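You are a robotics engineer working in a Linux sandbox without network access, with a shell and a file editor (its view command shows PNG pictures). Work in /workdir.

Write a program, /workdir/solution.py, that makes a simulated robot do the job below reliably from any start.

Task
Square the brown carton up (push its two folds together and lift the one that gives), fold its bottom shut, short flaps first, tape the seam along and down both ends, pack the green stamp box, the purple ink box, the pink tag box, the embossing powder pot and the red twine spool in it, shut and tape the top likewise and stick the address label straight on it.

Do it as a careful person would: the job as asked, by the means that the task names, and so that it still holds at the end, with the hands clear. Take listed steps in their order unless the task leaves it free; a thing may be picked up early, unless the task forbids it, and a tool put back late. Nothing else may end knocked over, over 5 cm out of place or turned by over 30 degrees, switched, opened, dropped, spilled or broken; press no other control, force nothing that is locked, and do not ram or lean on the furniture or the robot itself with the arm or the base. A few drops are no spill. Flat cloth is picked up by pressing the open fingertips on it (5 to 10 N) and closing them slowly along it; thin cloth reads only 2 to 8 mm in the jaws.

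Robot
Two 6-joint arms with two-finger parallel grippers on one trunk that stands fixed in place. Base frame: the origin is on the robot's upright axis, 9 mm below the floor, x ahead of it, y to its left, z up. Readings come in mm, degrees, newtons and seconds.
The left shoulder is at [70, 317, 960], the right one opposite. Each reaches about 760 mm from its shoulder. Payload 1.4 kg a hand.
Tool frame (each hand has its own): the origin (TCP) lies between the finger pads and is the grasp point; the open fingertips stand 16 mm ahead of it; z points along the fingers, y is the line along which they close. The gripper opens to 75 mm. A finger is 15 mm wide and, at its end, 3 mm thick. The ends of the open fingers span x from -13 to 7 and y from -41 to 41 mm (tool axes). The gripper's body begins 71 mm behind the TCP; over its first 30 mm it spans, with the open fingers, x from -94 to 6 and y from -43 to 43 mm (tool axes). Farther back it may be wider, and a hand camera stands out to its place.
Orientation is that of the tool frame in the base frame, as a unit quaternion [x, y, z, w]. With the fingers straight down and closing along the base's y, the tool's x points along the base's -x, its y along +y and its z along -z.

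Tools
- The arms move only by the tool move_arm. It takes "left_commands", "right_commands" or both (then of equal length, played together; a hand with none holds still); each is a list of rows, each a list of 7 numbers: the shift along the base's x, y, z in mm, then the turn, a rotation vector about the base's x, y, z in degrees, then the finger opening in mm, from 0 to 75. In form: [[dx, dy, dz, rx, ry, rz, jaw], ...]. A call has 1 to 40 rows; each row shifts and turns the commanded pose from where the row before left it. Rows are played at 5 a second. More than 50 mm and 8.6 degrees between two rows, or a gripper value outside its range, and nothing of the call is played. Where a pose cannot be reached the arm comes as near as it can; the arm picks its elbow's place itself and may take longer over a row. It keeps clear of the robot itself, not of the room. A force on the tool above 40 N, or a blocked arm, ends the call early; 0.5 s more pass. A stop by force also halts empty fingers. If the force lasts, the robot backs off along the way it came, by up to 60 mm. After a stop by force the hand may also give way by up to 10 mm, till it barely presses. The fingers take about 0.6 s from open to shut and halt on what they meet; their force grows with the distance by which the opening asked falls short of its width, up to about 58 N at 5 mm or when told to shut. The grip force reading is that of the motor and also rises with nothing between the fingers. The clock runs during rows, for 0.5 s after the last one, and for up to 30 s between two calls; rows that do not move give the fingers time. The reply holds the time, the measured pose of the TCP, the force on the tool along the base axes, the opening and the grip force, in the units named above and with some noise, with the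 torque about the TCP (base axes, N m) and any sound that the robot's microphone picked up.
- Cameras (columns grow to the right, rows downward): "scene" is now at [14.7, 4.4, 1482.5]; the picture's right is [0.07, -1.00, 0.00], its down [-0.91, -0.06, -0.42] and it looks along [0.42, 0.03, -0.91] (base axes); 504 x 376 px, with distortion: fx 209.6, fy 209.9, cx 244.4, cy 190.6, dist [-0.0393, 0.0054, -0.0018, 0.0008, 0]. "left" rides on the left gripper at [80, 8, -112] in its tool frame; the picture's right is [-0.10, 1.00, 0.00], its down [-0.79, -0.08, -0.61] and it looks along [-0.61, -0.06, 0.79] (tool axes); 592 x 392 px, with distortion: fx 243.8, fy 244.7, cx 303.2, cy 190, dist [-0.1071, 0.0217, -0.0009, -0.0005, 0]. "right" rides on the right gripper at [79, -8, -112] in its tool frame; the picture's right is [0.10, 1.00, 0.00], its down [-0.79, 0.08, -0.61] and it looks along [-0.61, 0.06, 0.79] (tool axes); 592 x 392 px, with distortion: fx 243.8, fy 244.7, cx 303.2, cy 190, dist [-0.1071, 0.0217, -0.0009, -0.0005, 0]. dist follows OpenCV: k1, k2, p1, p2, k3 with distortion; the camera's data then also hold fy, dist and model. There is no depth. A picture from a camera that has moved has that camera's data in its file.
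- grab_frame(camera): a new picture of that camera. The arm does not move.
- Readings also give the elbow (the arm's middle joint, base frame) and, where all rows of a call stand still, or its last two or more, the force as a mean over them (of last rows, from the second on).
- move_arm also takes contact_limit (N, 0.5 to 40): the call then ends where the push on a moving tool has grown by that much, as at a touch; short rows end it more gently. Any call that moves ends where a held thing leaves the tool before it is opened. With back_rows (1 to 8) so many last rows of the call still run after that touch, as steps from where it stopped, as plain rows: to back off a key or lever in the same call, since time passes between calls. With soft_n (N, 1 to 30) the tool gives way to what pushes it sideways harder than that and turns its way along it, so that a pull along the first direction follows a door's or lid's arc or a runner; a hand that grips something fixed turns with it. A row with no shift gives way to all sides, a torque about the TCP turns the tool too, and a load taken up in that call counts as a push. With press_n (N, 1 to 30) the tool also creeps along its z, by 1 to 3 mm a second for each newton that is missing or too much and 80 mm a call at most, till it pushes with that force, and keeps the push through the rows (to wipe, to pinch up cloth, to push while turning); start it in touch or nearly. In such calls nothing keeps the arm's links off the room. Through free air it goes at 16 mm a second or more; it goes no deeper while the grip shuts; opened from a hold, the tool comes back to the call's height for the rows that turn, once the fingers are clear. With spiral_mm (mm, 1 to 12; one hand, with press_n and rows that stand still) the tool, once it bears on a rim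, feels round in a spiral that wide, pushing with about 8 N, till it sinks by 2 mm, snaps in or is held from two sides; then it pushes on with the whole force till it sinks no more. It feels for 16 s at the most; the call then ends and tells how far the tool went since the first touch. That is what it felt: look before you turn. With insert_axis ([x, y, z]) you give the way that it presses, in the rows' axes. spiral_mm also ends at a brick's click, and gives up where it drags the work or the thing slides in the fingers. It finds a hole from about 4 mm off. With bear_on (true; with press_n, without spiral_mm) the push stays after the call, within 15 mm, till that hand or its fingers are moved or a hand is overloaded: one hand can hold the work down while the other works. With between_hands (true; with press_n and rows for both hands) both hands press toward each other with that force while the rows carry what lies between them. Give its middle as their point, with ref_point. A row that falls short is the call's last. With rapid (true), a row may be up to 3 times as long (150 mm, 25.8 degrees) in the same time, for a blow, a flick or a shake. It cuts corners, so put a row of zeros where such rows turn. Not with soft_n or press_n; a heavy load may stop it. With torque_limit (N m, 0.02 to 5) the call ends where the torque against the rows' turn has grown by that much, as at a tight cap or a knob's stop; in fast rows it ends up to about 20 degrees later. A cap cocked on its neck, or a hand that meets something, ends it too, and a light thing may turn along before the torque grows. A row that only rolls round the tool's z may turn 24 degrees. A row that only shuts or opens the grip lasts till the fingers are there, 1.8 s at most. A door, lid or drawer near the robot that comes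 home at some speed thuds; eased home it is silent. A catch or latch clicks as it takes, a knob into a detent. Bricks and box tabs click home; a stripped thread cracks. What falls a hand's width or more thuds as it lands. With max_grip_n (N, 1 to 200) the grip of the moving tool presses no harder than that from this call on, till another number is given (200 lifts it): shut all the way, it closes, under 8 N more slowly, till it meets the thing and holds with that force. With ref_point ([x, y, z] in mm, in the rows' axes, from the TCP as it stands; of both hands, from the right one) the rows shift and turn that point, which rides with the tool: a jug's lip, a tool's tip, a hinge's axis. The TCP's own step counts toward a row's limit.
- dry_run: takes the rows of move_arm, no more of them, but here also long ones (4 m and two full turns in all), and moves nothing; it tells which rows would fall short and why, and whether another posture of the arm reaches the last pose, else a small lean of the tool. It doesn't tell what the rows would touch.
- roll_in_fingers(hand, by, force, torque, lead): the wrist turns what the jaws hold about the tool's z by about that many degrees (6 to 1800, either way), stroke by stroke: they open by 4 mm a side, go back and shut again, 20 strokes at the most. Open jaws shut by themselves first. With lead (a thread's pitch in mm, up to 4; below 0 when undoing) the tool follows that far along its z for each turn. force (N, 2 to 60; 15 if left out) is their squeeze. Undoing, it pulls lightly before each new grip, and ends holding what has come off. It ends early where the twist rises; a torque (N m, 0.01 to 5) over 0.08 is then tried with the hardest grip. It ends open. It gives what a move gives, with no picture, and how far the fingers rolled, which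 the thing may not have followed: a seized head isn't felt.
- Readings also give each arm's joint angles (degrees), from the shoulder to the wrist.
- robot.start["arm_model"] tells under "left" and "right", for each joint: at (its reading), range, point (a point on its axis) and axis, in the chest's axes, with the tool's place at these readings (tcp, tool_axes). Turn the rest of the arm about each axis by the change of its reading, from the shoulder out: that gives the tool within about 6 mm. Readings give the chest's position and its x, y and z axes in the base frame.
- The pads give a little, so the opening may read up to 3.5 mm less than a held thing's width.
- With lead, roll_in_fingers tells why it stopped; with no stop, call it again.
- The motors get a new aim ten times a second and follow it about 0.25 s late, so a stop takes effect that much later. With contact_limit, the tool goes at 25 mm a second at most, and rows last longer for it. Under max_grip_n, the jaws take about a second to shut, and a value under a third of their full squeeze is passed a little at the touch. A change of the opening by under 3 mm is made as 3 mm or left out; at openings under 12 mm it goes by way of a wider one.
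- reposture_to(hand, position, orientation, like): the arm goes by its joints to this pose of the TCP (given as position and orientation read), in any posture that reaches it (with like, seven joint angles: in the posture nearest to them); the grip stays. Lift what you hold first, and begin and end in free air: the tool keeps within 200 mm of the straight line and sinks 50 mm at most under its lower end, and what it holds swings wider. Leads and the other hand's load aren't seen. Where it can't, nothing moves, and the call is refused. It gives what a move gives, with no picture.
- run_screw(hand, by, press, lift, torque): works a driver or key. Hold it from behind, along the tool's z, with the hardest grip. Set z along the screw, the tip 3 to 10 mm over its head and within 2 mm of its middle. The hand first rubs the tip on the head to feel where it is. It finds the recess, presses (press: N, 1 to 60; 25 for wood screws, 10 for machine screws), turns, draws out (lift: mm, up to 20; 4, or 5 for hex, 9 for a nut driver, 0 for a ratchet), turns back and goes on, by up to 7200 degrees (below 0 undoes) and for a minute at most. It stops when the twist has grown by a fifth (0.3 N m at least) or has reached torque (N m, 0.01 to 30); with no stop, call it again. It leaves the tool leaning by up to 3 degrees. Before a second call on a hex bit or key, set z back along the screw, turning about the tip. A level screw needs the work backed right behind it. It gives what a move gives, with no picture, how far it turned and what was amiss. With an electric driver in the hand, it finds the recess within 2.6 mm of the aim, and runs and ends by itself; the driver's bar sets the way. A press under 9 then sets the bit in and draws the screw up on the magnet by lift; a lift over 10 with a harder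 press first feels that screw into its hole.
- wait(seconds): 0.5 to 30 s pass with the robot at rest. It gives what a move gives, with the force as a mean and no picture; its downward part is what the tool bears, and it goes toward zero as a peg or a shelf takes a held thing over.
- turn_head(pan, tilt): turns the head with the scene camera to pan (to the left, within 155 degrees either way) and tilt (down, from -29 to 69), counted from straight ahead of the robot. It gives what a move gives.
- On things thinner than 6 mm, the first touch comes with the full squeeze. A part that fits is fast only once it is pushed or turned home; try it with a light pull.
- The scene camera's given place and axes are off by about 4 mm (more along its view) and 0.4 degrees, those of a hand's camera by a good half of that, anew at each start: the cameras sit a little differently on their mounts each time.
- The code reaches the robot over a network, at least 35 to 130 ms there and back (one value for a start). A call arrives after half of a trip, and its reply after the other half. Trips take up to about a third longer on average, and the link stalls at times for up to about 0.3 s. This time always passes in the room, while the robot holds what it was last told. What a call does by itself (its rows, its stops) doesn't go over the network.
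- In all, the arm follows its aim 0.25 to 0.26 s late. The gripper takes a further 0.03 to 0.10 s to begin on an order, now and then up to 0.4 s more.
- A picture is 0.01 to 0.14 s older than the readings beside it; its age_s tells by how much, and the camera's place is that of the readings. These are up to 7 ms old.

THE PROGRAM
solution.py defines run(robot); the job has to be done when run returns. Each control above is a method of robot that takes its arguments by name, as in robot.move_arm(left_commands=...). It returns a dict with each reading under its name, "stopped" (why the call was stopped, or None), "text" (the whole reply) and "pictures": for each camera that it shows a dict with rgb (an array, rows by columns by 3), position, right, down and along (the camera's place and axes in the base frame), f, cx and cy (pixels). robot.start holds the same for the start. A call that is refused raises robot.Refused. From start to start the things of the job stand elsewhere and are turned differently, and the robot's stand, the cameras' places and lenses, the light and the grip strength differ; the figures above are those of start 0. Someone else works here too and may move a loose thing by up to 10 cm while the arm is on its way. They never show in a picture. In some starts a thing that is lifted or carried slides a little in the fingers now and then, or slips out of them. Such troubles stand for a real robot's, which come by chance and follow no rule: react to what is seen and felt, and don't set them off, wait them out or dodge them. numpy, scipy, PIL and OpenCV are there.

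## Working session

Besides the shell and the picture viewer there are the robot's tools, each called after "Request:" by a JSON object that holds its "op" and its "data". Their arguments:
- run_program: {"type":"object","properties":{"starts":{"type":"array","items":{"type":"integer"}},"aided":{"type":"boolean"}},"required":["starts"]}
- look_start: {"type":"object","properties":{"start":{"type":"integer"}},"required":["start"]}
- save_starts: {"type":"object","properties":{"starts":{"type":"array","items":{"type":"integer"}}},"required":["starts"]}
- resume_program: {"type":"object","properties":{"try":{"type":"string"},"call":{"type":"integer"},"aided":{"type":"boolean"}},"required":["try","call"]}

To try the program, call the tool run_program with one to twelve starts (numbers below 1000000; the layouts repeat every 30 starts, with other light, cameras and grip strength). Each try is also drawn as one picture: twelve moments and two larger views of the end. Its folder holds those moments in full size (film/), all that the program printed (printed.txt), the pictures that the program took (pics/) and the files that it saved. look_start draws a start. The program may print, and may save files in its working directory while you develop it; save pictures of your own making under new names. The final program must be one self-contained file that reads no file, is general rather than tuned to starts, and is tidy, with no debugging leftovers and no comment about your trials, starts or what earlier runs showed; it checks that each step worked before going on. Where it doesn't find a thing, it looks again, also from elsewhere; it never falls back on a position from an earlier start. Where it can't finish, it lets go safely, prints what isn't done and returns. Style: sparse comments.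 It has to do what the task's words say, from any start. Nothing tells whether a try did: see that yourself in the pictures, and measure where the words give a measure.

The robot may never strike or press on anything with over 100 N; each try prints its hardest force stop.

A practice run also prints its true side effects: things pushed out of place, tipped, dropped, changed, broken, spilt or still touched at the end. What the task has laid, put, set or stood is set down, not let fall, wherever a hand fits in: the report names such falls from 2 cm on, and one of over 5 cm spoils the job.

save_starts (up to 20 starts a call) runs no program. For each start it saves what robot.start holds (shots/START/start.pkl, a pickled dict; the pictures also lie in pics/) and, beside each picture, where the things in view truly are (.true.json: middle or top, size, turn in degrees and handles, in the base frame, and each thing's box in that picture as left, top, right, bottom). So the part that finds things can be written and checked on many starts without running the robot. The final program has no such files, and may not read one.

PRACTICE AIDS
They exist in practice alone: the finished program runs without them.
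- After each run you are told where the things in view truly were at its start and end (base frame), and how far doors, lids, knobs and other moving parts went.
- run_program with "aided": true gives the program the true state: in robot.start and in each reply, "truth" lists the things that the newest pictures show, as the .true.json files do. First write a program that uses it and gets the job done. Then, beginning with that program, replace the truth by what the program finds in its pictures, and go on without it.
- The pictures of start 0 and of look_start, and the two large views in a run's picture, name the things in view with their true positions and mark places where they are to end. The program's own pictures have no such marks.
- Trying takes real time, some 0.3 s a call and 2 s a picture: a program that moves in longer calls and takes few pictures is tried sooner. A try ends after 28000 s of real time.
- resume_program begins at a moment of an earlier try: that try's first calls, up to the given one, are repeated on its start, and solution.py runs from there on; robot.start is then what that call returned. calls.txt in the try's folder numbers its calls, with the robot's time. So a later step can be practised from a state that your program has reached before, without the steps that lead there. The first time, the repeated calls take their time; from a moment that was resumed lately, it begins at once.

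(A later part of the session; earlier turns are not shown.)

View /workdir/v/b.png

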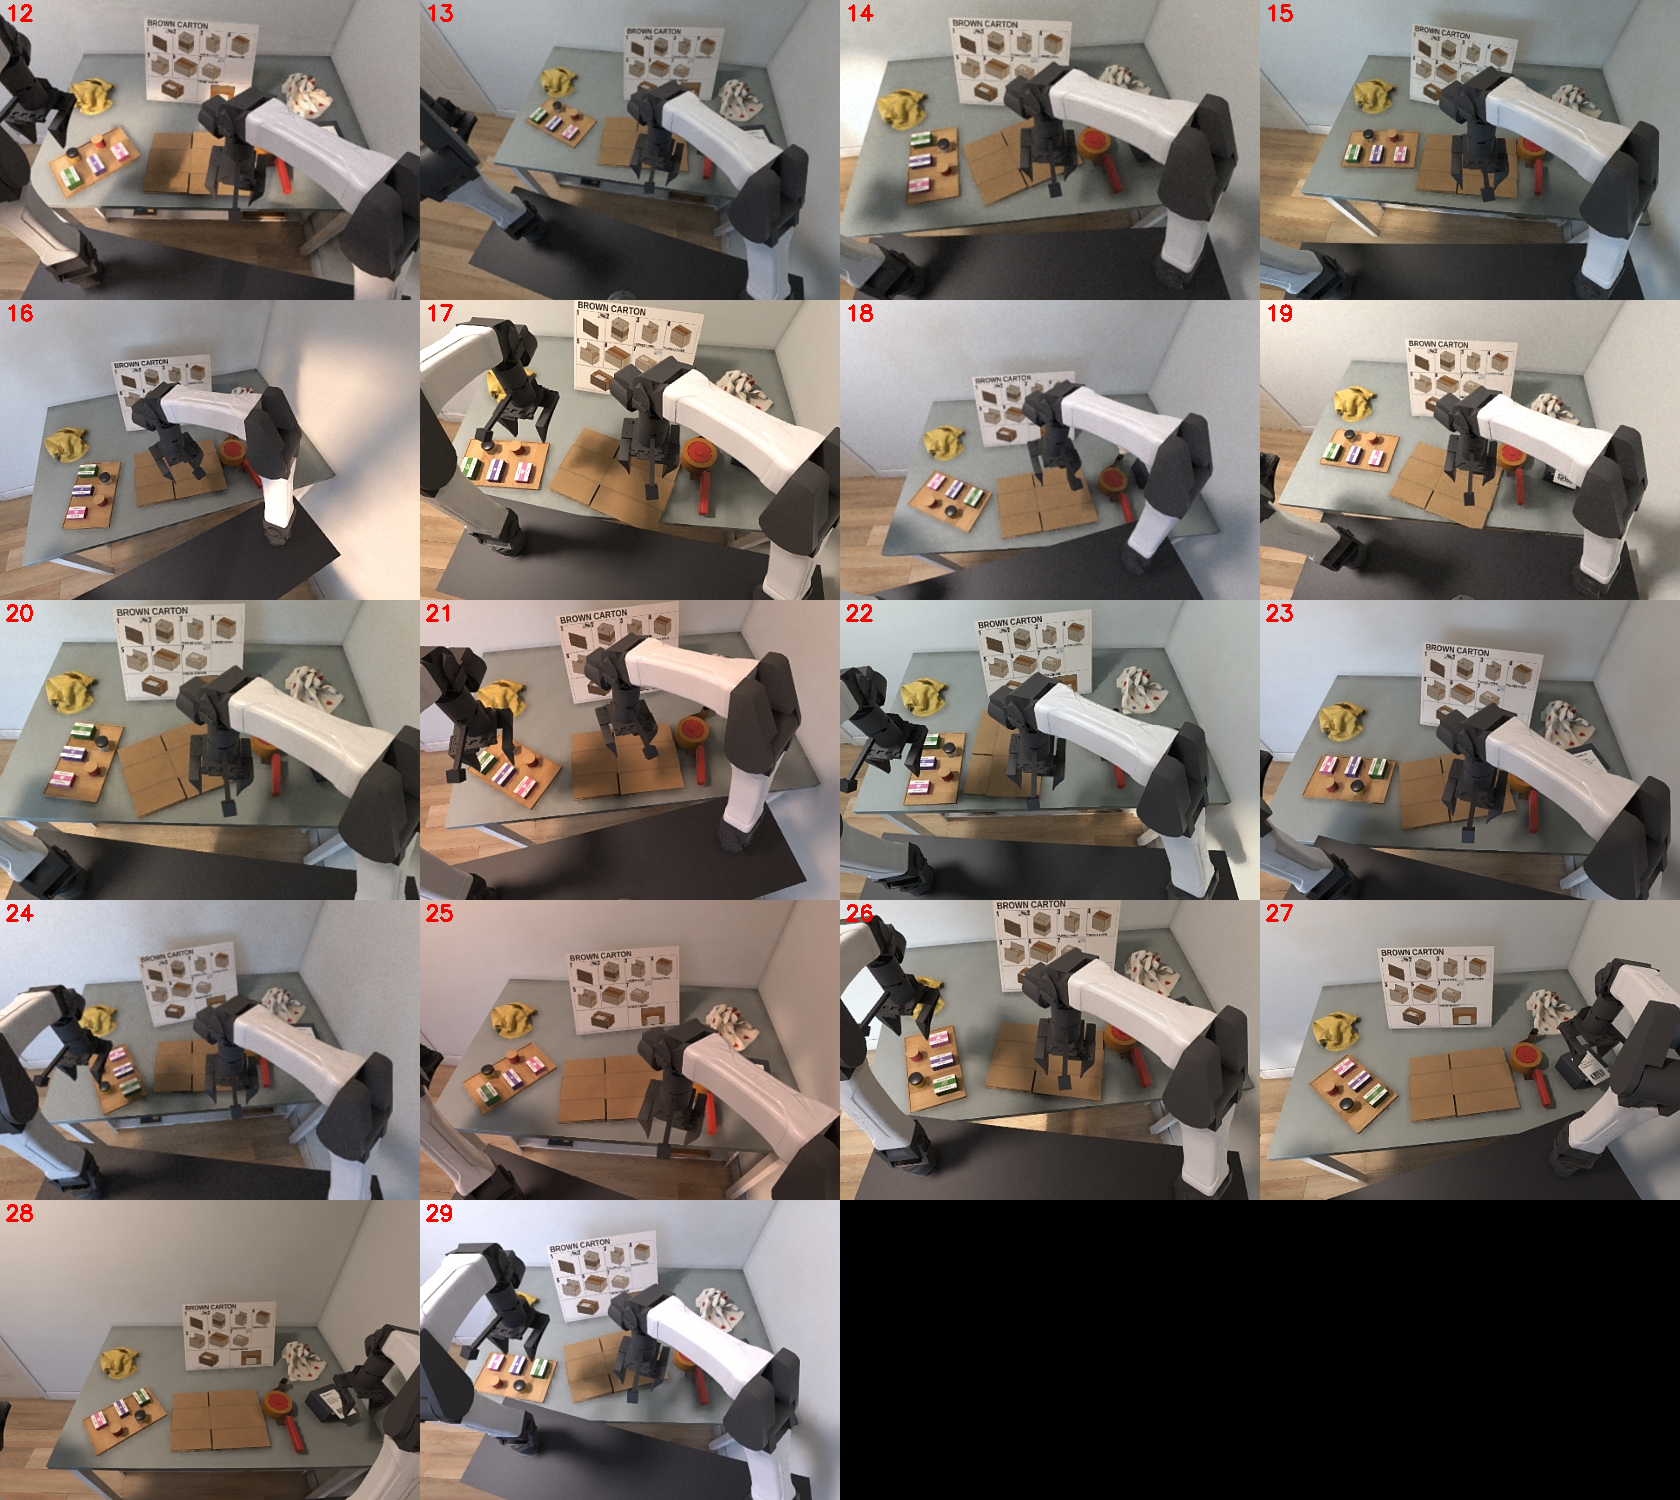

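```bash
mkdir -p /workdir/src /workdir/exp; cd /workdir; cat > src/a_base.py <<'EOF'
import math

import cv2
import numpy as np
from scipy.optimize import least_squares
from scipy.spatial.transform import Rotation

HANDS = ("left", "right")
X, Y, Z = np.eye(3)


def vec(*v):
    return np.array(v, float)


def unit(v):
    return np.asarray(v, float) / np.linalg.norm(v)


def rot(axis, deg):
    return cv2.Rodrigues(unit(axis) * math.radians(deg))[0]


def from_rotvec(deg):
    return cv2.Rodrigues(np.radians(np.asarray(deg, float)))[0]


def to_rotvec(R):
    return np.degrees(Rotation.from_matrix(R).as_rotvec())


def wrap(deg, period=360.0):
    return (deg + period / 2) % period - period / 2


def pose(p=(0, 0, 0), R=None):
    T = np.eye(4)
    T[:3, 3] = p
    if R is not None:
        T[:3, :3] = R
    return T


def inv(T):
    return pose(-T[:3, :3].T @ T[:3, 3], T[:3, :3].T)


def apply(T, p):
    return np.asarray(p, float) @ T[:3, :3].T + T[:3, 3]


def shifted(T, d):
    return pose(T[:3, 3] + d, T[:3, :3])


def axes(z, x):
    """Tool axes with the fingers along z and the camera's side toward x."""
    z = unit(z)
    y = unit(np.cross(z, x))
    return np.column_stack([np.cross(y, z), y, z])


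def blend(A, B, s):
    turn = to_rotvec(B[:3, :3] @ A[:3, :3].T)
    return pose(A[:3, 3] + s * (B[:3, 3] - A[:3, 3]), from_rotvec(s * turn) @ A[:3, :3])


class Kinematics:
    USED = [0, 1, 3, 4, 5, 6]

    def __init__(self, start, hand):
        m = start["arm_model"][hand]
        chest = pose(start["chest position"], np.array(start["chest axes"]).T)
        self.at = np.array(m["at"])[self.USED]
        self.low, self.high = np.array(m["range"])[self.USED].T
        self.points = apply(chest, np.array(m["point"])[self.USED])
        self.dirs = np.array([unit(chest[:3, :3] @ m["axis"][i]) for i in self.USED])
        R = Rotation.from_matrix(chest[:3, :3] @ np.array(m["tool_axes"]).T).as_matrix()
        self.tool = pose(apply(chest, m["tcp"]), R)

    def chain(self, q):
        """Tool pose, and a point and the direction of each joint's axis."""
        T = np.eye(4)
        points, dirs = [], []
        for p, d, a in zip(self.points, self.dirs, np.asarray(q) - self.at):
            points.append(T[:3, :3] @ p + T[:3, 3])
            dirs.append(T[:3, :3] @ d)
            R = cv2.Rodrigues(d * math.radians(a))[0]
            T = T @ pose(p - R @ p, R)
        return T @ self.tool, np.array(points), np.array(dirs)

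    def fk(self, q):
        return self.chain(q)[0]

    def jacobian(self, q):
        """Millimetres and degrees of the tool for each degree of a joint."""
        T, points, dirs = self.chain(q)
        return T, np.vstack([np.radians(np.cross(dirs, T[:3, 3] - points)).T, dirs.T])

    def ik(self, goal, q):
        """Joint angles near q, and by how many millimetres and degrees they miss."""
        q = np.array(q, float)
        weight = vec(1, 1, 1, 4, 4, 4)
        for _ in range(60):
            T, J = self.jacobian(q)
            e = np.r_[goal[:3, 3] - T[:3, 3], to_rotvec(goal[:3, :3] @ T[:3, :3].T)]
            if np.abs(e).max() < 0.02:
                break
            J = J * weight[:, None]
            step = np.linalg.solve(J.T @ J + 0.05 * np.eye(6), J.T @ (e * weight))
            q = np.clip(q + step * min(1.0, 20 / np.abs(step).max()), self.low, self.high)
        return q, np.linalg.norm(e[:3]), np.linalg.norm(e[3:])
EOF
cat > exp/k1.py <<'EOF'
exec(open('/workdir/src/a_base.py').read())
import pickle
np.set_printoptions(precision=2,suppress=True,linewidth=200)
s0=pickle.load(open('/workdir/shots/0/start.pkl','rb'))
for h in HANDS:
    K=Kinematics(s0,h)
    T,p,d=K.chain([0,0,90,0,90,0])
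    print(h);print(T);print(p);print(d)
    for i in range(1,8):
        s=pickle.load(open(f'/workdir/shots/{i}/start.pkl','rb'))
        q=np.array(s[h+'_joint angles'])[K.USED]
        T=K.fk(q)
        print(i,q,s[h+'_position'],T[:3,3]-s[h+'_position'],to_rotvec(T[:3,:3]@Rotation.from_quat(s[h+'_orientation']).as_matrix().T),s['chest position'],s['head pan, tilt'])
EOF
python3 exp/k1.py
```

```text
left
[[  -0.      0.      1.    565.38]
 [  -0.      1.     -0.    299.69]
 [  -1.     -0.     -0.   1239.95]
 [   0.      0.      0.      1.  ]]
[[  60.09  299.78  919.1 ]
 [  80.05  299.72  960.  ]
 [  80.08  299.71 1223.96]
 [ 325.09  299.68 1283.99]
 [ 399.06  299.69 1323.44]
 [ 434.39  299.67 1283.93]]
[[ 0.  0. -1.]
 [ 0.  1.  0.]
 [ 0.  1. -0.]
 [ 0.  1. -0.]
 [ 0. -0.  1.]
 [-1.  0.  0.]]
1 [-62.3  21.4  86.   72.1  90.8 -62.2] [185.7, 628.8, 949.8] [ 0.48 -0.34  0.07] [ 0.01  0.02 -0.02] [-0.1, -0.1, 959.9] [14.0, 49.8]
2 [-45.2  23.2  80.9  75.4  90.8 -45.1] [280.6, 570.3, 961.0] [ 0.48 -0.58  0.04] [ 0.   -0.01 -0.02] [0.1, 0.1, 960.0] [-3.2, 56.0]
3 [-47.4  23.   81.7  74.7  90.7 -47.3] [270.3, 579.1, 958.8] [ 0.12  0.06 -0.13] [ 0.   -0.12 -0.02] [-0.1, -0.0, 960.1] [-3.5, 53.0]
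4 [ 4.   9.1 84.3 86.5 90.3  4.1] [325.4, 279.0, 1025.5] [ 0.25 -0.1   0.14] [-0.05 -0.01 -0.02] [-0.0, -0.1, 960.0] [1.7, 61.5]
5 [-50.8   3.5  92.5  83.2  90.9 -50.8] [196.7, 525.9, 1017.3] [ 0.33 -0.25  0.16] [-0.07 -0.03 -0.  ] [0.1, 0.2, 960.2] [-4.3, 58.0]
6 [-62.3  21.3  83.4  74.7  90.7 -62.2] [186.8, 629.3, 961.8] [-0.14 -0.57  0.01] [-0.06  0.   -0.02] [-0.0, 0.0, 960.2] [15.2, 41.6]
7 [-59.    1.2  99.1  78.9  90.8 -59.1] [158.3, 541.7, 999.1] [ 0.42 -0.11  0.02] [-0.05  0.05 -0.1 ] [-0.2, 0.0, 959.9] [23.9, 55.1]
right
[[   0.      0.      1.    565.24]
 [  -0.      1.     -0.   -300.32]
 [  -1.     -0.      0.   1240.09]
 [   0.      0.      0.      1.  ]]
[[  59.91 -300.22  919.1 ]
 [  79.92 -300.15  960.  ]
 [  79.91 -300.26 1223.98]
 [ 324.87 -300.28 1284.02]
 [ 398.9  -300.34 1323.58]
 [ 434.17 -300.28 1284.1 ]]
[[ 0.  0.  1.]
 [ 0.  1.  0.]
 [ 0.  1.  0.]
 [ 0.  1.  0.]
 [ 0. -0. -1.]
 [ 1. -0.  0.]]
1 [50.6 30.7 66.2 83.3 89.8 50.4] [272.3, 13.2, 977.2] [-0.11 -0.73 -0.18] [-0.02 -0.06 -0.04] [-0.1, -0.1, 959.9] [14.0, 49.8]
2 [34.2 21.2 84.1 74.8 89.3 33.9] [319.1, -92.1, 959.4] [-0.57 -0.29  0.01] [ 0.07  0.02 -0.05] [0.1, 0.1, 960.0] [-3.2, 56.0]
3 [44.2 17.3 89.6 73.2 90.2 44. ] [267.1, -56.7, 957.8] [ 0.15 -0.12  0.06] [ 0.02 -0.07 -0.04] [-0.1, -0.0, 960.1] [-3.5, 53.0]
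4 [49.8 28.3 76.4 75.2 89.6 49.6] [272.0, 4.4, 948.4] [-0.16 -0.2  -0.22] [0.11 0.01 0.08] [-0.0, -0.1, 960.0] [1.7, 61.5]
5 [48.7 26.2 77.3 76.6 89.7 48.4] [272.0, -8.1, 958.1] [-0.36 -0.   -0.18] [0.02 0.06 0.06] [0.1, 0.2, 960.2] [-4.3, 58.0]
6 [52.2 33.6 65.9 80.9 89.8 52.1] [270.4, 29.4, 958.9] [ 0.06 -0.67 -0.28] [-0.07 -0.05 -0.14] [-0.0, 0.0, 960.2] [15.2, 41.6]
7 [54.2 37.  63.5 79.8 89.8 53.8] [267.1, 48.3, 945.3] [-0.38 -0.18 -0.17] [-0.   -0.    0.05] [-0.2, 0.0, 959.9] [23.9, 55.1]
```

```bash
cd /workdir; cat > exp/e0.py <<'EOF'

def tool_pose(r, h):
    return pose(r[h + "_position"], Rotation.from_quat(r[h + "_orientation"]).as_matrix())

def run(robot):
    import time
    np.set_printoptions(precision=1, suppress=True, linewidth=200)
    print([a for a in dir(robot) if not a.startswith('_')])
    st = {'r': robot.start}
    cmd = {h: tool_pose(robot.start, h) for h in HANDS}
    def go(h, T, jaw=75, speed=40, **kw):
        A = cmd[h]
        d = T[:3, 3] - A[:3, 3]; w = to_rotvec(T[:3, :3] @ A[:3, :3].T)
        n = int(max(1, np.ceil(np.linalg.norm(d) / speed), np.ceil(np.linalg.norm(w) / 8)))
        rows = [list(d / n) + list(w / n) + [jaw]] * n
        t = time.time()
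        r = robot.move_arm(**{h + "_commands": rows}, **kw)
        cmd[h] = T
        M = tool_pose(r, h)
        print(h, 'wall %.1f' % (time.time() - t), 't', r['time_s'], n, 'err', M[:3, 3] - T[:3, 3], to_rotvec(M[:3, :3] @ T[:3, :3].T), r[h + '_ft_force'], r['stopped'], list(r['pictures']))
        return r
    r = go('right', pose((350, -100, 1000), axes(-Z, -X)))
    print(r['text']); print(r.keys())
    for t in r.get('truth', []): print(t)
    r = robot.grab_frame(camera='right'); print(r['text'], r.keys())
    r = go('right', pose((480, -60, 900), axes(-Z+0.2*X, -X)))
    robot.grab_frame(camera='right')
    r = go('right', pose((560, -50, 860), axes(-Z+0.5*X, -X)))
    robot.grab_frame(camera='right')
    r = go('right', pose((520, -255, 900), axes(-Z+0.1*X, -X)))
    robot.grab_frame(camera='right')
    r = go('right', pose((420, -265, 800), axes(-Z+0.4*X, -X)))
    robot.grab_frame(camera='right')
    r = go('right', pose((300, -350, 1000), axes(-Z, -X)))
    r = robot.grab_frame(camera='scene')
    for t in r.get('truth', []): print(t)
    r = go('left', pose((400, 300, 1000), axes(-Z, -X)))
    robot.grab_frame(camera='left')
    r = go('left', pose((620, 200, 950), axes(-Z+0.6*X, -X)))
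    robot.grab_frame(camera='left')
    r = go('left', pose((700, 250, 950), axes(-Z+1.0*X, -X)))
    robot.grab_frame(camera='left')
    r = go('left', pose((700, 150, 950), axes(-Z+1.0*X, -X)))
    robot.grab_frame(camera='left')
    r = go('left', pose((750, 200, 1020), axes(-Z+2.5*X, -X)))
    robot.grab_frame(camera='left')
    print(robot.dry_run(left_commands=[[300,0,0,0,0,0,75]]))
EOF
cat src/a_base.py exp/e0.py > solution.py
```

```text
(no output)
```

Request:
{"op": "run_program", "data": {"starts": [0], "aided": true}}

```text
start 0: the program ran to its end; ended at 18 s after 23 calls; force stops 0; side effects: none; picture: runs/003_start0/film.png
truly, at the start (base frame, mm): green stamp box middle [577.0, 557.0, 770.0], turned -91.0 degrees; brown carton inside top [423.0, 256.0, 828.0], turned -70.0 degrees; purple ink box middle [489.0, 559.0, 768.0], turned -91.0 degrees; pink tag box middle [399.0, 561.0, 766.0], turned -91.0 degrees; embossing powder pot middle [533.0, 476.0, 774.0], turned -91.0 degrees; red twine spool middle [438.0, 478.0, 775.0], turned -91.0 degrees; address label middle [540.0, -255.0, 824.0], turned -82.0 degrees; brown carton back bottom flap middle [434.0, 100.0, 760.0], turned to 0.0 degrees (shut 90.0, open 0.0); red tape gun middle [529.0, -58.0, 778.0], turned 1.0 degrees; brown carton front bottom flap middle [382.0, 241.0, 751.0], turned to 0.0 degrees (shut 90.0, open 0.0); brown carton back wall middle [517.0, 131.0, 760.0], turned to 178.0 degrees (shut 90.0, open 0.0); brown carton left bottom flap middle [375.0, 270.0, 757.0], turned to 0.0 degrees (shut 90.0, open 0.0); order goods board middle [484.0, 523.0, 754.0], turned -91.0 degrees; brown carton left wall middle [455.0, 300.0, 757.0],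 turned to 2.0 degrees (shut 90.0, open 0.0); brown carton back top flap middle [601.0, 162.0, 760.0], turned to 0.0 degrees (shut 90.0, open 0.0); label feeder middle [566.0, -252.0, 787.0], turned -82.0 degrees
truly, at the end (base frame, mm): brown carton inside top [423.0, 256.0, 828.0], turned -70.0 degrees; address label middle [540.0, -255.0, 824.0], turned -82.0 degrees; carton leaflet middle [871.0, 234.0, 882.0], turned -85.0 degrees; brown carton back top flap middle [601.0, 162.0, 760.0], turned to 0.0 degrees (shut 90.0, open 0.0); brown carton left top flap middle [534.0, 329.0, 757.0], turned to 0.0 degrees (shut 90.0, open 0.0); label feeder middle [566.0, -252.0, 787.0], turned -82.0 degrees; brown carton back wall middle [517.0, 131.0, 760.0], turned to 178.0 degrees (shut 90.0, open 0.0); brown carton right wall middle [528.0, 102.0, 754.0], turned to 2.0 degrees (shut 90.0, open 0.0); brown carton left wall middle [455.0, 300.0, 757.0], turned to 2.0 degrees (shut 90.0, open 0.0); brown carton back bottom flap middle [434.0, 100.0, 760.0], turned to 0.0 degrees (shut 90.0, open 0.0); brown carton right bottom flap middle [448.0, 73.0, 754.0], turned to -0.0 degrees (shut 90.0, open 0.0); red tape gun middle [529.0, -58.0, 778.0], turned 1.0 degrees; brown carton front bottom flap middle [382.0, 241.0, 751.0], turned to 0.0 degrees (shut 90.0, open 0.0); brown carton left bottom flap middle [375.0, 270.0, 757.0], turned to 0.0 degrees (shut 90.0, open 0.0)
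truly, parts that move: brown carton back bottom flap turns from 90 (shut) to 0 (open) degrees: 0 at the start, 0 to 0 on the way, 0 at the end; brown carton front bottom flap turns from 90 (shut) to 0 (open) degrees: 0 at the start, 0 to 0 on the way, 0 at the end; brown carton back wall turns from 90 (shut) to 0 (open) degrees: 178 at the start, 178 to 178 on the way, 178 at the end; brown carton left bottom flap turns from 90 (shut) to 0 (open) degrees: 0 at the start, 0 to 0 on the way, 0 at the end; brown carton left wall turns from 90 (shut) to 0 (open) degrees: 2 at the start, 2 to 2 on the way, 2 at the end; brown carton back top flap turns from 90 (shut) to 0 (open) degrees: 0 at the start, 0 to 0 on the way, 0 at the end; brown carton right bottom flap turns from 90 (shut) to 0 (open) degrees: -0 at the start, -0 to -0 on the way, -0 at the end; brown carton right wall turns from 90 (shut) to 0 (open) degrees: 2 at the start, 2 to 2 on the way, 2 at the end
 828.0], 'size': [198.0, 138.0], 'yaw': -70.0}, {'name': 'purple ink box', 'centre': [489.0, 559.0, 768.0], 'size': [70.0, 38.0, 26.0], 'yaw': -91.0, 'tilt': 0, 'foot_top_z': [755.0, 781.0]}, {'name': 'pink tag box', 'centre': [399.0, 561.0, 766.0], 'size': [62.0, 42.0, 22.0], 'yaw': -91.0, 'tilt': 0, 'foot_top_z': [755.0, 777.0]}, {'name': 'embossing powder pot', 'centre': [533.0, 476.0, 774.0], 'size': [41.0, 41.0, 38.0], 'yaw': -91.0, 'tilt': 0, 'foot_top_z': [755.0, 793.0]}, {'name': 'red twine spool', 'centre': [438.0, 478.0, 775.0], 'size': [40.0, 40.0, 40.0], 'yaw': -91.0, 'tilt': 0, 'foot_top_z': [755.0, 795.0]}, {'name': 'address label', 'centre': [540.0, -255.0, 824.0], 'size': [76.0, 114.0, 0.0], 'yaw': -82.0, 'tilt': 0, 'foot_top_z': [824.0, 825.0]}, {'name': 'carton leaflet', 'centre': [871.0, 234.0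, 882.0], 'size': [420.0, 193.0, 265.0], 'yaw': -85.0, 'tilt': 0, 'foot_top_z': [749.0, 1015.0]}, {'name': 'brown carton back top flap', 'centre': [601.0, 162.0, 760.0], 'handles': [[628.0, 172.0, 760.0]], 'moves': 'turns', 'axis': [-0.35, 0.94, 0.0], 'pivot': [565.0, 148.0, 760.0], 'now': 0.0, 'shut_open': [90.0, 0.0]}, {'name': 'brown carton left top flap', 'centre': [534.0, 329.0, 757.0], 'handles': [[562.0, 339.0, 757.0]], 'moves': 'turns', 'axis': [-0.35, 0.94, -0.03], 'pivot': [499.0, 316.0, 757.0], 'now': 0.0, 'shut_open': [90.0, 0.0]}, {'name': 'label feeder', 'centre': [566.0, -252.0, 787.0], 'size': [120.0, 118.0, 75.0], 'yaw': -82.0, 'tilt': 0, 'foot_top_z': [749.0, 824.0]}, {'name': 'brown carton back wall', 'centre': [517.0, 131.0, 760.0], 'moves': 'turns', 'axis': [-0.94, -0.35, 0.0], 'pivot': [554.0, 32.0, 758.0], 'now': 178.0, 'shut_open': [90.0, 0.0]}, {'name': 'brown carton right wall', 'centre': [528.0, 102.0, 754.0], 'moves': 'turns', 'axis': [-0.94, -0.35, 0.0], 'pivot': [502.0, 173.0, 753.0], 'now': 2.0, 'shut_open': [90.0, 0.0]}, {'name': 'brown carton left wall', 'centre': [455.0, 300.0, 757.0], 'moves': 'turns', 'axis': [-0.94, -0.35, 0.0], 'pivot': [481.0, 229.0, 758.0], 'now': 2.0, 'shut_open': [90.0, 0.0]}, {'name': 'brown carton back bottom flap', 'centre': [434.0, 100.0, 760.0], 'handles': [[418.0, 58.0, 760.0]], 'moves': 'turns', 'axis': [0.35, -0.94, 0.0], 'pivot': [470.0, 113.0, 760.0], 'now': 0.0, 'shut_open': [90.0, 0.0]}, {'name': 'red tape gun', 'centre': [529.0, -58.0, 778.0], 'size': [307.0, 125.0, 58.0], 'yaw': 1.0, 'tilt': 0, 'foot_top_z': [749.0, 807.0], 'handles': [[436.0, -77.0, 778.0]]}], 'pictures': {}}
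```

```bash
cd /workdir; ls runs runs/*/ runs/*/pics runs/*/film; grep -v "^{'name" runs/003_start0/printed.txt | cut -c1-600 | head -90; cat runs/003_start0/calls.txt | head -8
```

```text
runs:
003_start0

runs/003_start0/:
calls.txt
film
film.png
pics
printed.txt
solution.py

runs/003_start0/film:
00_0s.png
01_0s.png
02_6s.png
03_6s.png
04_6s.png
05_10s.png
06_10s.png
07_15s.png
08_15s.png
09_15s.png
10_18s.png
11_18s.png

runs/003_start0/pics:
000_left.json
000_left.png
000_right.json
000_right.png
000_scene.json
000_scene.png
002_right.json
002_right.png
004_right.json
004_right.png
006_right.json
006_right.png
009_right.json
009_right.png
011_right.json
011_right.png
013_scene.json
013_scene.png
015_left.json
015_left.png
017_left.json
017_left.png
020_left.json
020_left.png
022_left.json
022_left.png
024_left.json
024_left.png
['Refused', 'start']
right wall 1.0 t 1.4 4 err [-2.1 -1.1  0. ] [ 0.  -0.3  0.1] [-7.4, -5.0, -3.4] None []
time_s: 1.4
left_position: [157.6, 540.1, 963.9]
left_orientation: [-0.002, 1.0, 0.006, -0.004]
left_ft_force: [-1.0, 0.0, -0.6]
left_wrist_torque: [-0.03, -0.02, -0.05]
left_width: 75.0
left_grasp_force: 0.0
left_joint angles: [-59.1, 1.3, 0.0, 107.0, 71.3, 90.7, -58.9]
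left_elbow: [72.9, 322.0, 1224.1]
right_position: [347.9, -101.1, 1000.0]
right_orientation: [-0.001, 1.0, 0.0, 0.003]
right_ft_force: [-7.4, -5.0, -3.4]
right_wrist_torque: [-0.02, -0.1, -0.04]
right_width: 75.0
right_grasp_force: 0.1
right_joint angles: [31.0, 26.4, 0.0, 67.3, 86.0, 90.2, 31.0]
right_elbow: [177.9, -229.1, 1197.0]
right joints allow a turn about the tool's z of: [90.0, -150.0]
chest position: [0.0, -0.2, 960.0]
chest axes: [[1.0, 0.0, 0.0], [0.0, 1.0, 0.0], [0.0, 0.0, 1.0]]
head pan, tilt: [4.1, 65.3]
dict_keys(['stopped', 'text', 'time_s', 'left_position', 'left_orientation', 'left_ft_force', 'left_wrist_torque', 'left_width', 'left_grasp_force', 'left_joint angles', 'left_elbow', 'right_position', 'right_orientation', 'right_ft_force', 'right_wrist_torque', 'right_width', 'right_grasp_force', 'right_joint angles', 'right_elbow', "right joints allow a turn about the tool's z of", 'chest position', 'chest axes', 'head pan, tilt', 'truth', 'pictures'])
taken dict_keys(['stopped', 'text', 'taken', 'truth', 'pictures'])
right wall 1.1 t 3.0 5 err [-0.4  1.4  3.1] [ 0.4 -0.2 -0.2] [10.5, 6.8, 1.7] None []
right wall 0.8 t 4.2 3 err [-1.6  1.   3.4] [0.2 0.1 0.1] [-11.2, -6.7, -1.2] None []
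right wall 1.2 t 6.1 6 err [0.6 0.4 0.6] [-0.2 -0.7 -0. ] [6.9, 0.7, 3.3] None []
right wall 1.0 t 7.6 4 err [-1.7 -0.7  0.1] [ 0.2  0.5 -0.3] [6.4, 0.6, -1.9] None []
right wall 1.3 t 9.6 7 err [-0.4  0.1 -3.6] [ 0.3  0.3 -0.2] [4.5, -0.8, -0.2] None []
left wall 1.5 t 12.0 9 err [-2.3 -0.2 -0.8] [-0.2  0.1 -0.3] [-8.9, 1.0, -5.0] None []
left wall 1.3 t 14.2 7 err [ 0.  -0.3 -0.2] [-0.   0.1 -0.4] [12.0, -2.2, 2.3] None []
left wall 0.8 t 15.4 3 err [-12.5  -4.1   1.7] [ 0.3  1.5 -0. ] [-3.1, 0.2, -0.5] None []
left wall 0.7 t 16.4 3 err [-13.2  61.9  -4.2] [-0.2  1.2 -0.4] [0.9, -0.5, -0.1] None []
left wall 0.8 t 17.6 3 err [-10.8  60.5  -2.9] [0.  1.3 0. ] [-8.8, -0.2, -3.4] None []
{'stopped': None, 'text': 'left hand would fall short: row 1 (row 1: the arm is stretched; short by 277.0 mm and 0.0 degrees; no clear posture reaches the last pose from here)', 'left hand would fall short': 'row 1 (row 1: the arm is stretched; short by 277.0 mm and 0.0 degrees; no clear posture reaches the last pose from here)', 'truth': [{'name': 'green stamp box', 'centre': [577.0, 557.0, 770.0], 'size': [66.0, 46.0, 30.0], 'yaw': -91.0, 'tilt': 0, 'foot_top_z': [755.0, 785.0]}, {'name': 'brown carton inside', 'top': [423.0, 256.0, 828.0], 'size': [198.0, 138.0], 'yaw': -70.0}, {'name': 'pu
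1 1.4 s move_arm
2 1.4 s grab_frame
3 3.0 s move_arm
4 3.1 s grab_frame
5 4.2 s move_arm
6 4.3 s grab_frame
7 6.1 s move_arm
8 6.1 s grab_frame
```

View /workdir/runs/003_start0/film.png

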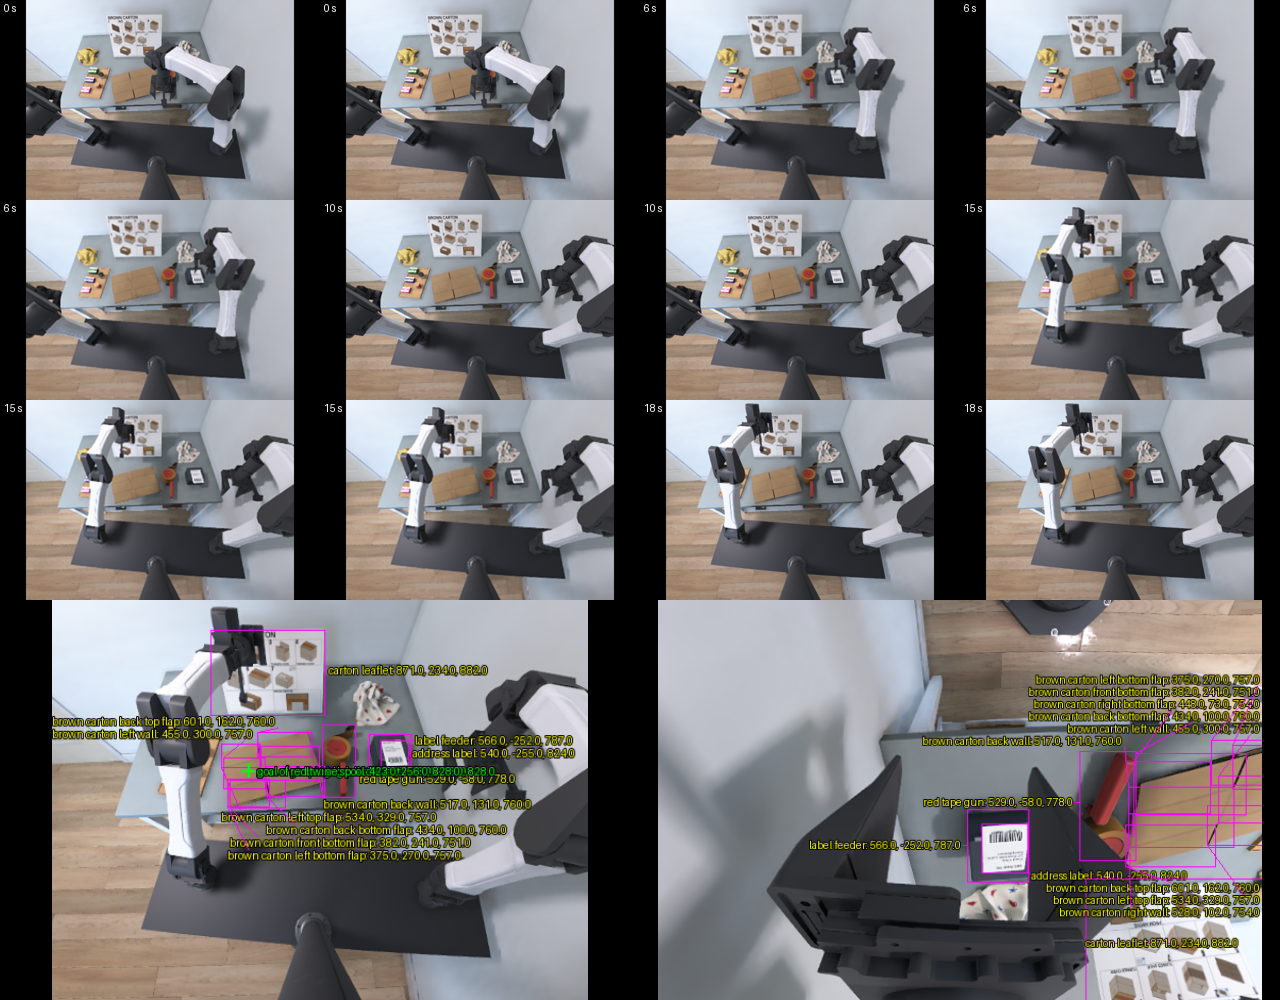

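```bash
cd /workdir; cat > mont.py <<'EOF'
#!/usr/bin/env python3
"""mont.py cols scale files... -> v/m.png (hand pictures are turned upright)"""
import sys, cv2, numpy as np, os
cols=int(sys.argv[1]); sc=float(sys.argv[2]); ims=[]
crop=os.environ.get('CROP')
for f in sys.argv[3:]:
    im=cv2.imread(f)
    if ('left' in f or 'right' in f) and not os.environ.get('RAW'): im=im[::-1,::-1]
    if crop and ('scene' in f or 'film' in f or os.environ.get('CROPALL')):
        a,b,c,d=map(int,crop.split(',')); im=im[b:d,a:c]
    s=sc*592/im.shape[1]
    im=cv2.resize(np.ascontiguousarray(im),None,fx=s,fy=s,interpolation=cv2.INTER_CUBIC if s>1 else cv2.INTER_AREA)
    cv2.putText(im,os.path.basename(f)[:-4],(4,14),0,0.45,(0,0,255),1)
    ims.append(im)
H=max(i.shape[0] for i in ims); W=max(i.shape[1] for i in ims)
rows=(len(ims)+cols-1)//cols
out=np.zeros((rows*H,cols*W,3),np.uint8)
for k,i in enumerate(ims): out[k//cols*H:k//cols*H+i.shape[0],k%cols*W:k%cols*W+i.shape[1]]=i
cv2.imwrite(os.environ.get('OUT','/workdir/v/m.png'),out)
EOF
chmod +x mont.py; P=runs/003_start0/pics; ./mont.py 2 1.5 $P/004_right.png $P/006_right.png $P/009_right.png $P/011_right.png $P/017_left.png $P/020_left.png
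```

```text
(no output)
```

View /workdir/v/m.png

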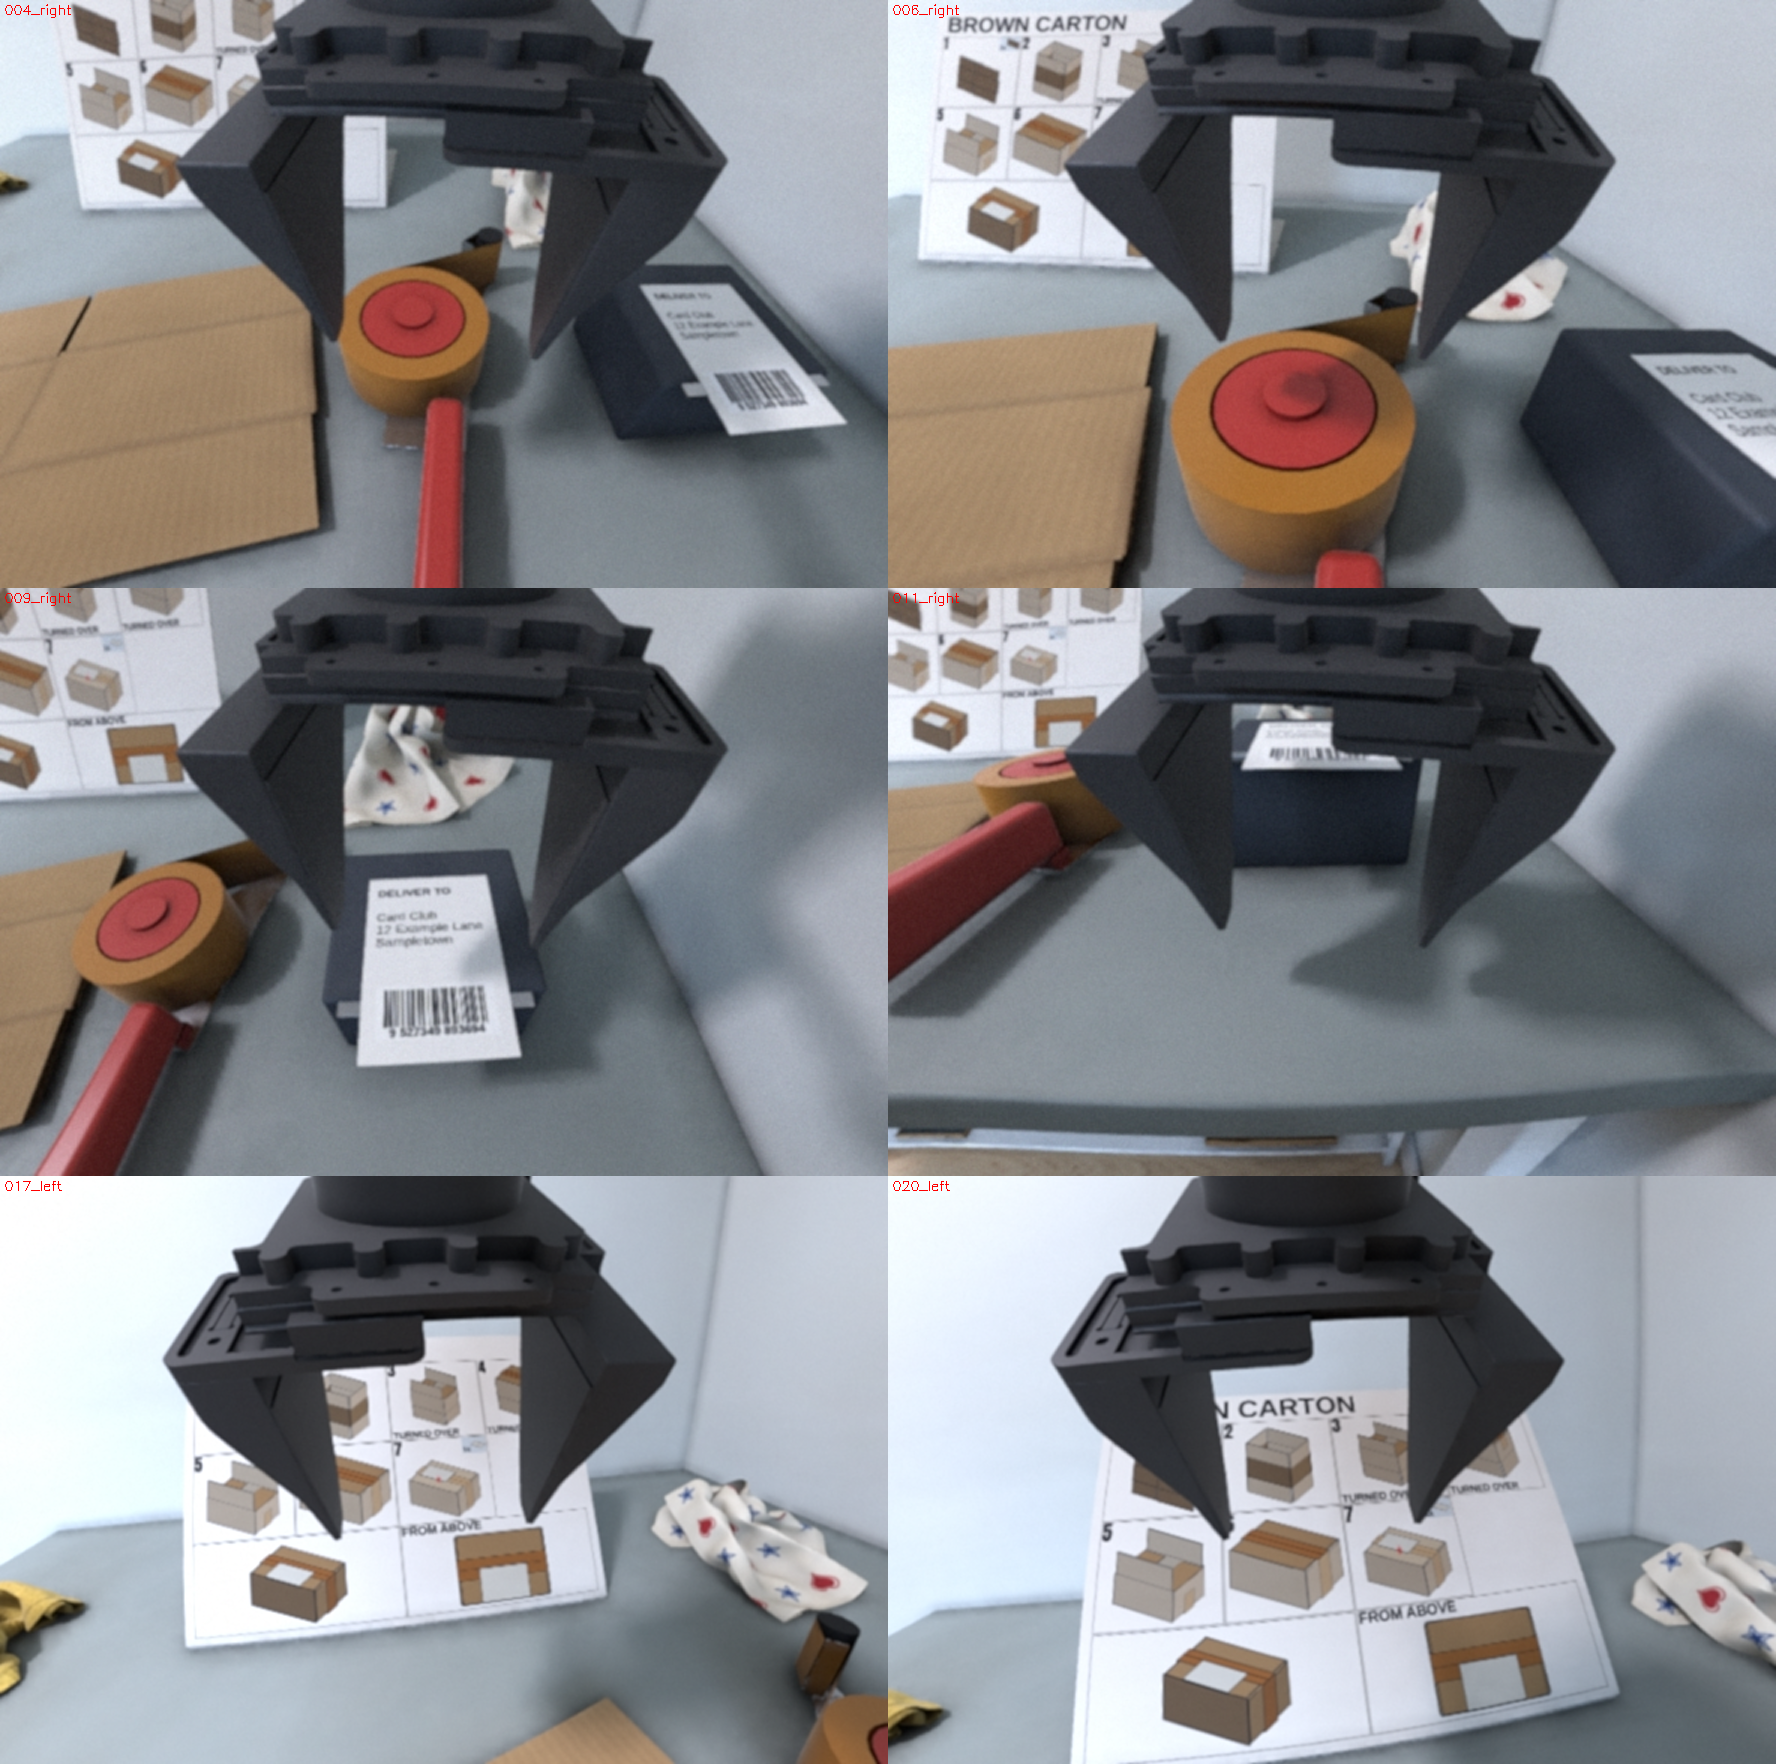

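```bash
cd /workdir; cat > exp/lib0.py <<'EOF'

np.set_printoptions(precision=1, suppress=True, linewidth=220)
_LOG = []
def log(*a):
    s = " ".join(str(x) for x in a)
    with open("log.txt", "a") as f: f.write(s + "\n")

def tool_pose(r, h):
    return pose(r[h + "_position"], Rotation.from_quat(r[h + "_orientation"]).as_matrix())

class Bot:
    def __init__(self, robot):
        self.robot = robot
        self.r = robot.start
        if 'arm_model' in robot.start and 'chest position' in robot.start:
            s = robot.start
        else:
            import pickle
            s = pickle.load(open('/workdir/shots/0/start.pkl', 'rb'))
        if 'left_position' not in self.r:
            self.r = robot.wait(seconds=0.5)
        self.kin = {h: Kinematics(s, h) for h in HANDS}
        self.cmd = {h: tool_pose(self.r, h) for h in HANDS}
        self.jaw = {h: (75 if self.r[h + '_width'] > 70 else 0 if self.r[h+'_grasp_force'] > 8 else self.r[h + '_width']) for h in HANDS}
        self.truth = {}
        self.n = 0
        self.note(self.r)
    def note(self, r):
        for t in r.get('truth', []): self.truth[t['name']] = dict(t, n=self.n)
    def q(self, h):
        return np.array(self.r[h + '_joint angles'])[Kinematics.USED]
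    def at(self, h):
        return tool_pose(self.r, h)
    def look(self, cam):
        r = self.robot.grab_frame(camera=cam); self.n += 1; self.note(r)
        log(self.n, 'look', cam)
        return r['pictures'][cam]
    def play(self, paths, jaws=None, **kw):
        n = max(len(p) for p in paths.values())
        for h, j in (jaws or {}).items(): self.jaw[h] = j
        for h, p in paths.items():
            q = self.q(h)
            for T in p:
                q, e, a = self.kin[h].ik(T, q)
                if e > 1 or a > 0.5:
                    log('UNREACHABLE', h, T[:3, 3], q, e, a); print('UNREACHABLE', h, T[:3, 3], q, e, a); return None
        for i in range(0, n, 40):
            args = {}
            for h, p in paths.items():
                p = list(p) + [p[-1]] * (n - len(p))
                rows = []
                for T in p[i:i + 40]:
                    A = self.cmd[h]
                    rows.append([float(x) for x in list(T[:3, 3] - A[:3, 3]) + list(to_rotvec(T[:3, :3] @ A[:3, :3].T)) + [self.jaw[h]]])
                    self.cmd[h] = T
                args[h + '_commands'] = rows
            r = self.r = self.robot.move_arm(**args, **kw); self.n += 1; self.note(r)
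            for h in paths:
                M = self.at(h); T = self.cmd[h]
                log(self.n, 't%.1f' % r['time_s'], h, M[:3, 3], 'err', M[:3, 3] - T[:3, 3], to_rotvec(M[:3, :3] @ T[:3, :3].T), 'F', r[h + '_ft_force'], r[h + '_wrist_torque'], 'w', r[h + '_width'], r[h + '_grasp_force'], 'q', self.q(h), r['stopped'] or '')
            extra = [k for k in r if k not in KNOWN and not k.endswith(KNOWN_END)]
            if extra: log('   EXTRA', {k: r[k] for k in extra})
            if r['stopped']:
                for h in paths: self.cmd[h] = self.at(h)
                break
        return r
    def line(self, A, B, speed=40, turn=8, n=1):
        d = B[:3, 3] - A[:3, 3]; w = to_rotvec(B[:3, :3] @ A[:3, :3].T)
        n = int(max(n, np.ceil(np.linalg.norm(d) / speed), np.ceil(np.linalg.norm(w) / turn)))
        return [blend(A, B, (i + 1) / n) for i in range(n)]
    def go(self, h, *Ts, jaw=None, speed=40, turn=8, **kw):
        p = []; A = self.cmd[h]
        for T in Ts:
            p += self.line(A, T, speed, turn); A = T
        return self.play({h: p}, None if jaw is None else {h: jaw}, **kw)
    def both(self, L, R, speed=40, turn=8, jaws=None, **kw):
        n = max(len(self.line(self.cmd['left'], L, speed, turn)), len(self.line(self.cmd['right'], R, speed, turn)))
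        return self.play({'left': self.line(self.cmd['left'], L, speed, turn, n), 'right': self.line(self.cmd['right'], R, speed, turn, n)}, jaws, **kw)
    def grip(self, h, jaw, **kw):
        return self.play({h: [self.cmd[h]] * 2}, {h: jaw}, **kw)
    def tell(self, *words):
        for n, t in self.truth.items():
            if any(w in n for w in words) and t['n'] == self.n:
                log('     ', n.replace('brown carton', 'C'), {k: v for k, v in t.items() if k not in ('name', 'box', 'moves', 'shut_open', 'n')})
KNOWN = {'stopped', 'text', 'time_s', 'chest position', 'chest axes', 'head pan, tilt', 'truth', 'pictures'}
KNOWN_END = ('_position', '_orientation', '_ft_force', '_wrist_torque', '_width', '_grasp_force', '_joint angles', '_elbow', "tool's z of")
EOF
cat > exp/e1.py <<'EOF'
def run(robot):
    b = Bot(robot)
    b.go('right', pose((480, -100, 950), axes(-Z+0.2*X, -X)), jaw=0)
    for p, lean in [((660, -60, 850), 0.8), ((690, -170, 835), 0.8), ((720, -150, 850), 1.1), ((700, -50, 830), 1.2), ((650, -160, 830), 0.6)]:
        if b.go('right', pose(p, axes(-Z + lean * unit(vec(p[0] - 60, p[1] + 300, 0)), -X))): b.look('right')
    b.go('right', pose((500, -200, 950), axes(-Z+0.2*X, -X)))
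    b.go('right', pose((436, -77, 900), axes(-Z, -X)), jaw=60)
    b.look('right')
    b.go('right', pose((436, -77, 830), axes(-Z, -X)))
    b.look('right')
    b.go('left', pose((400, 300, 1000), axes(-Z, -X)), jaw=75)
    for p, lean in [((740, 330, 1010), 2), ((740, 230, 1010), 2), ((735, 130, 1010), 2), ((740, 330, 920), 1.5), ((740, 230, 920), 1.5)]:
        if b.go('left', pose(p, axes(-Z + lean * unit(vec(p[0] - 60, p[1] - 300, 0)), -X))): b.look('left')
    b.go('left', pose((400, 300, 1000), axes(-Z, -X)), jaw=75)
    b.go('right', pose((436, -77, 778), axes(-Z, -X)), speed=10)
    b.look('right')
    b.grip('right', 0)
    b.look('right'); b.tell('gun')
    b.go('right', pose((400, -77, 900), axes(-Z, -X)), speed=15)
    b.look('right'); b.tell('gun')
EOF
cat > mk.sh <<'EOF'
#!/bin/bash
cd /workdir; cat src/a_base.py exp/lib0.py "$@" > solution.py; python3 -m py_compile solution.py
EOF
chmod +x mk.sh; ./mk.sh exp/e1.py
```

```text
(no output)
```

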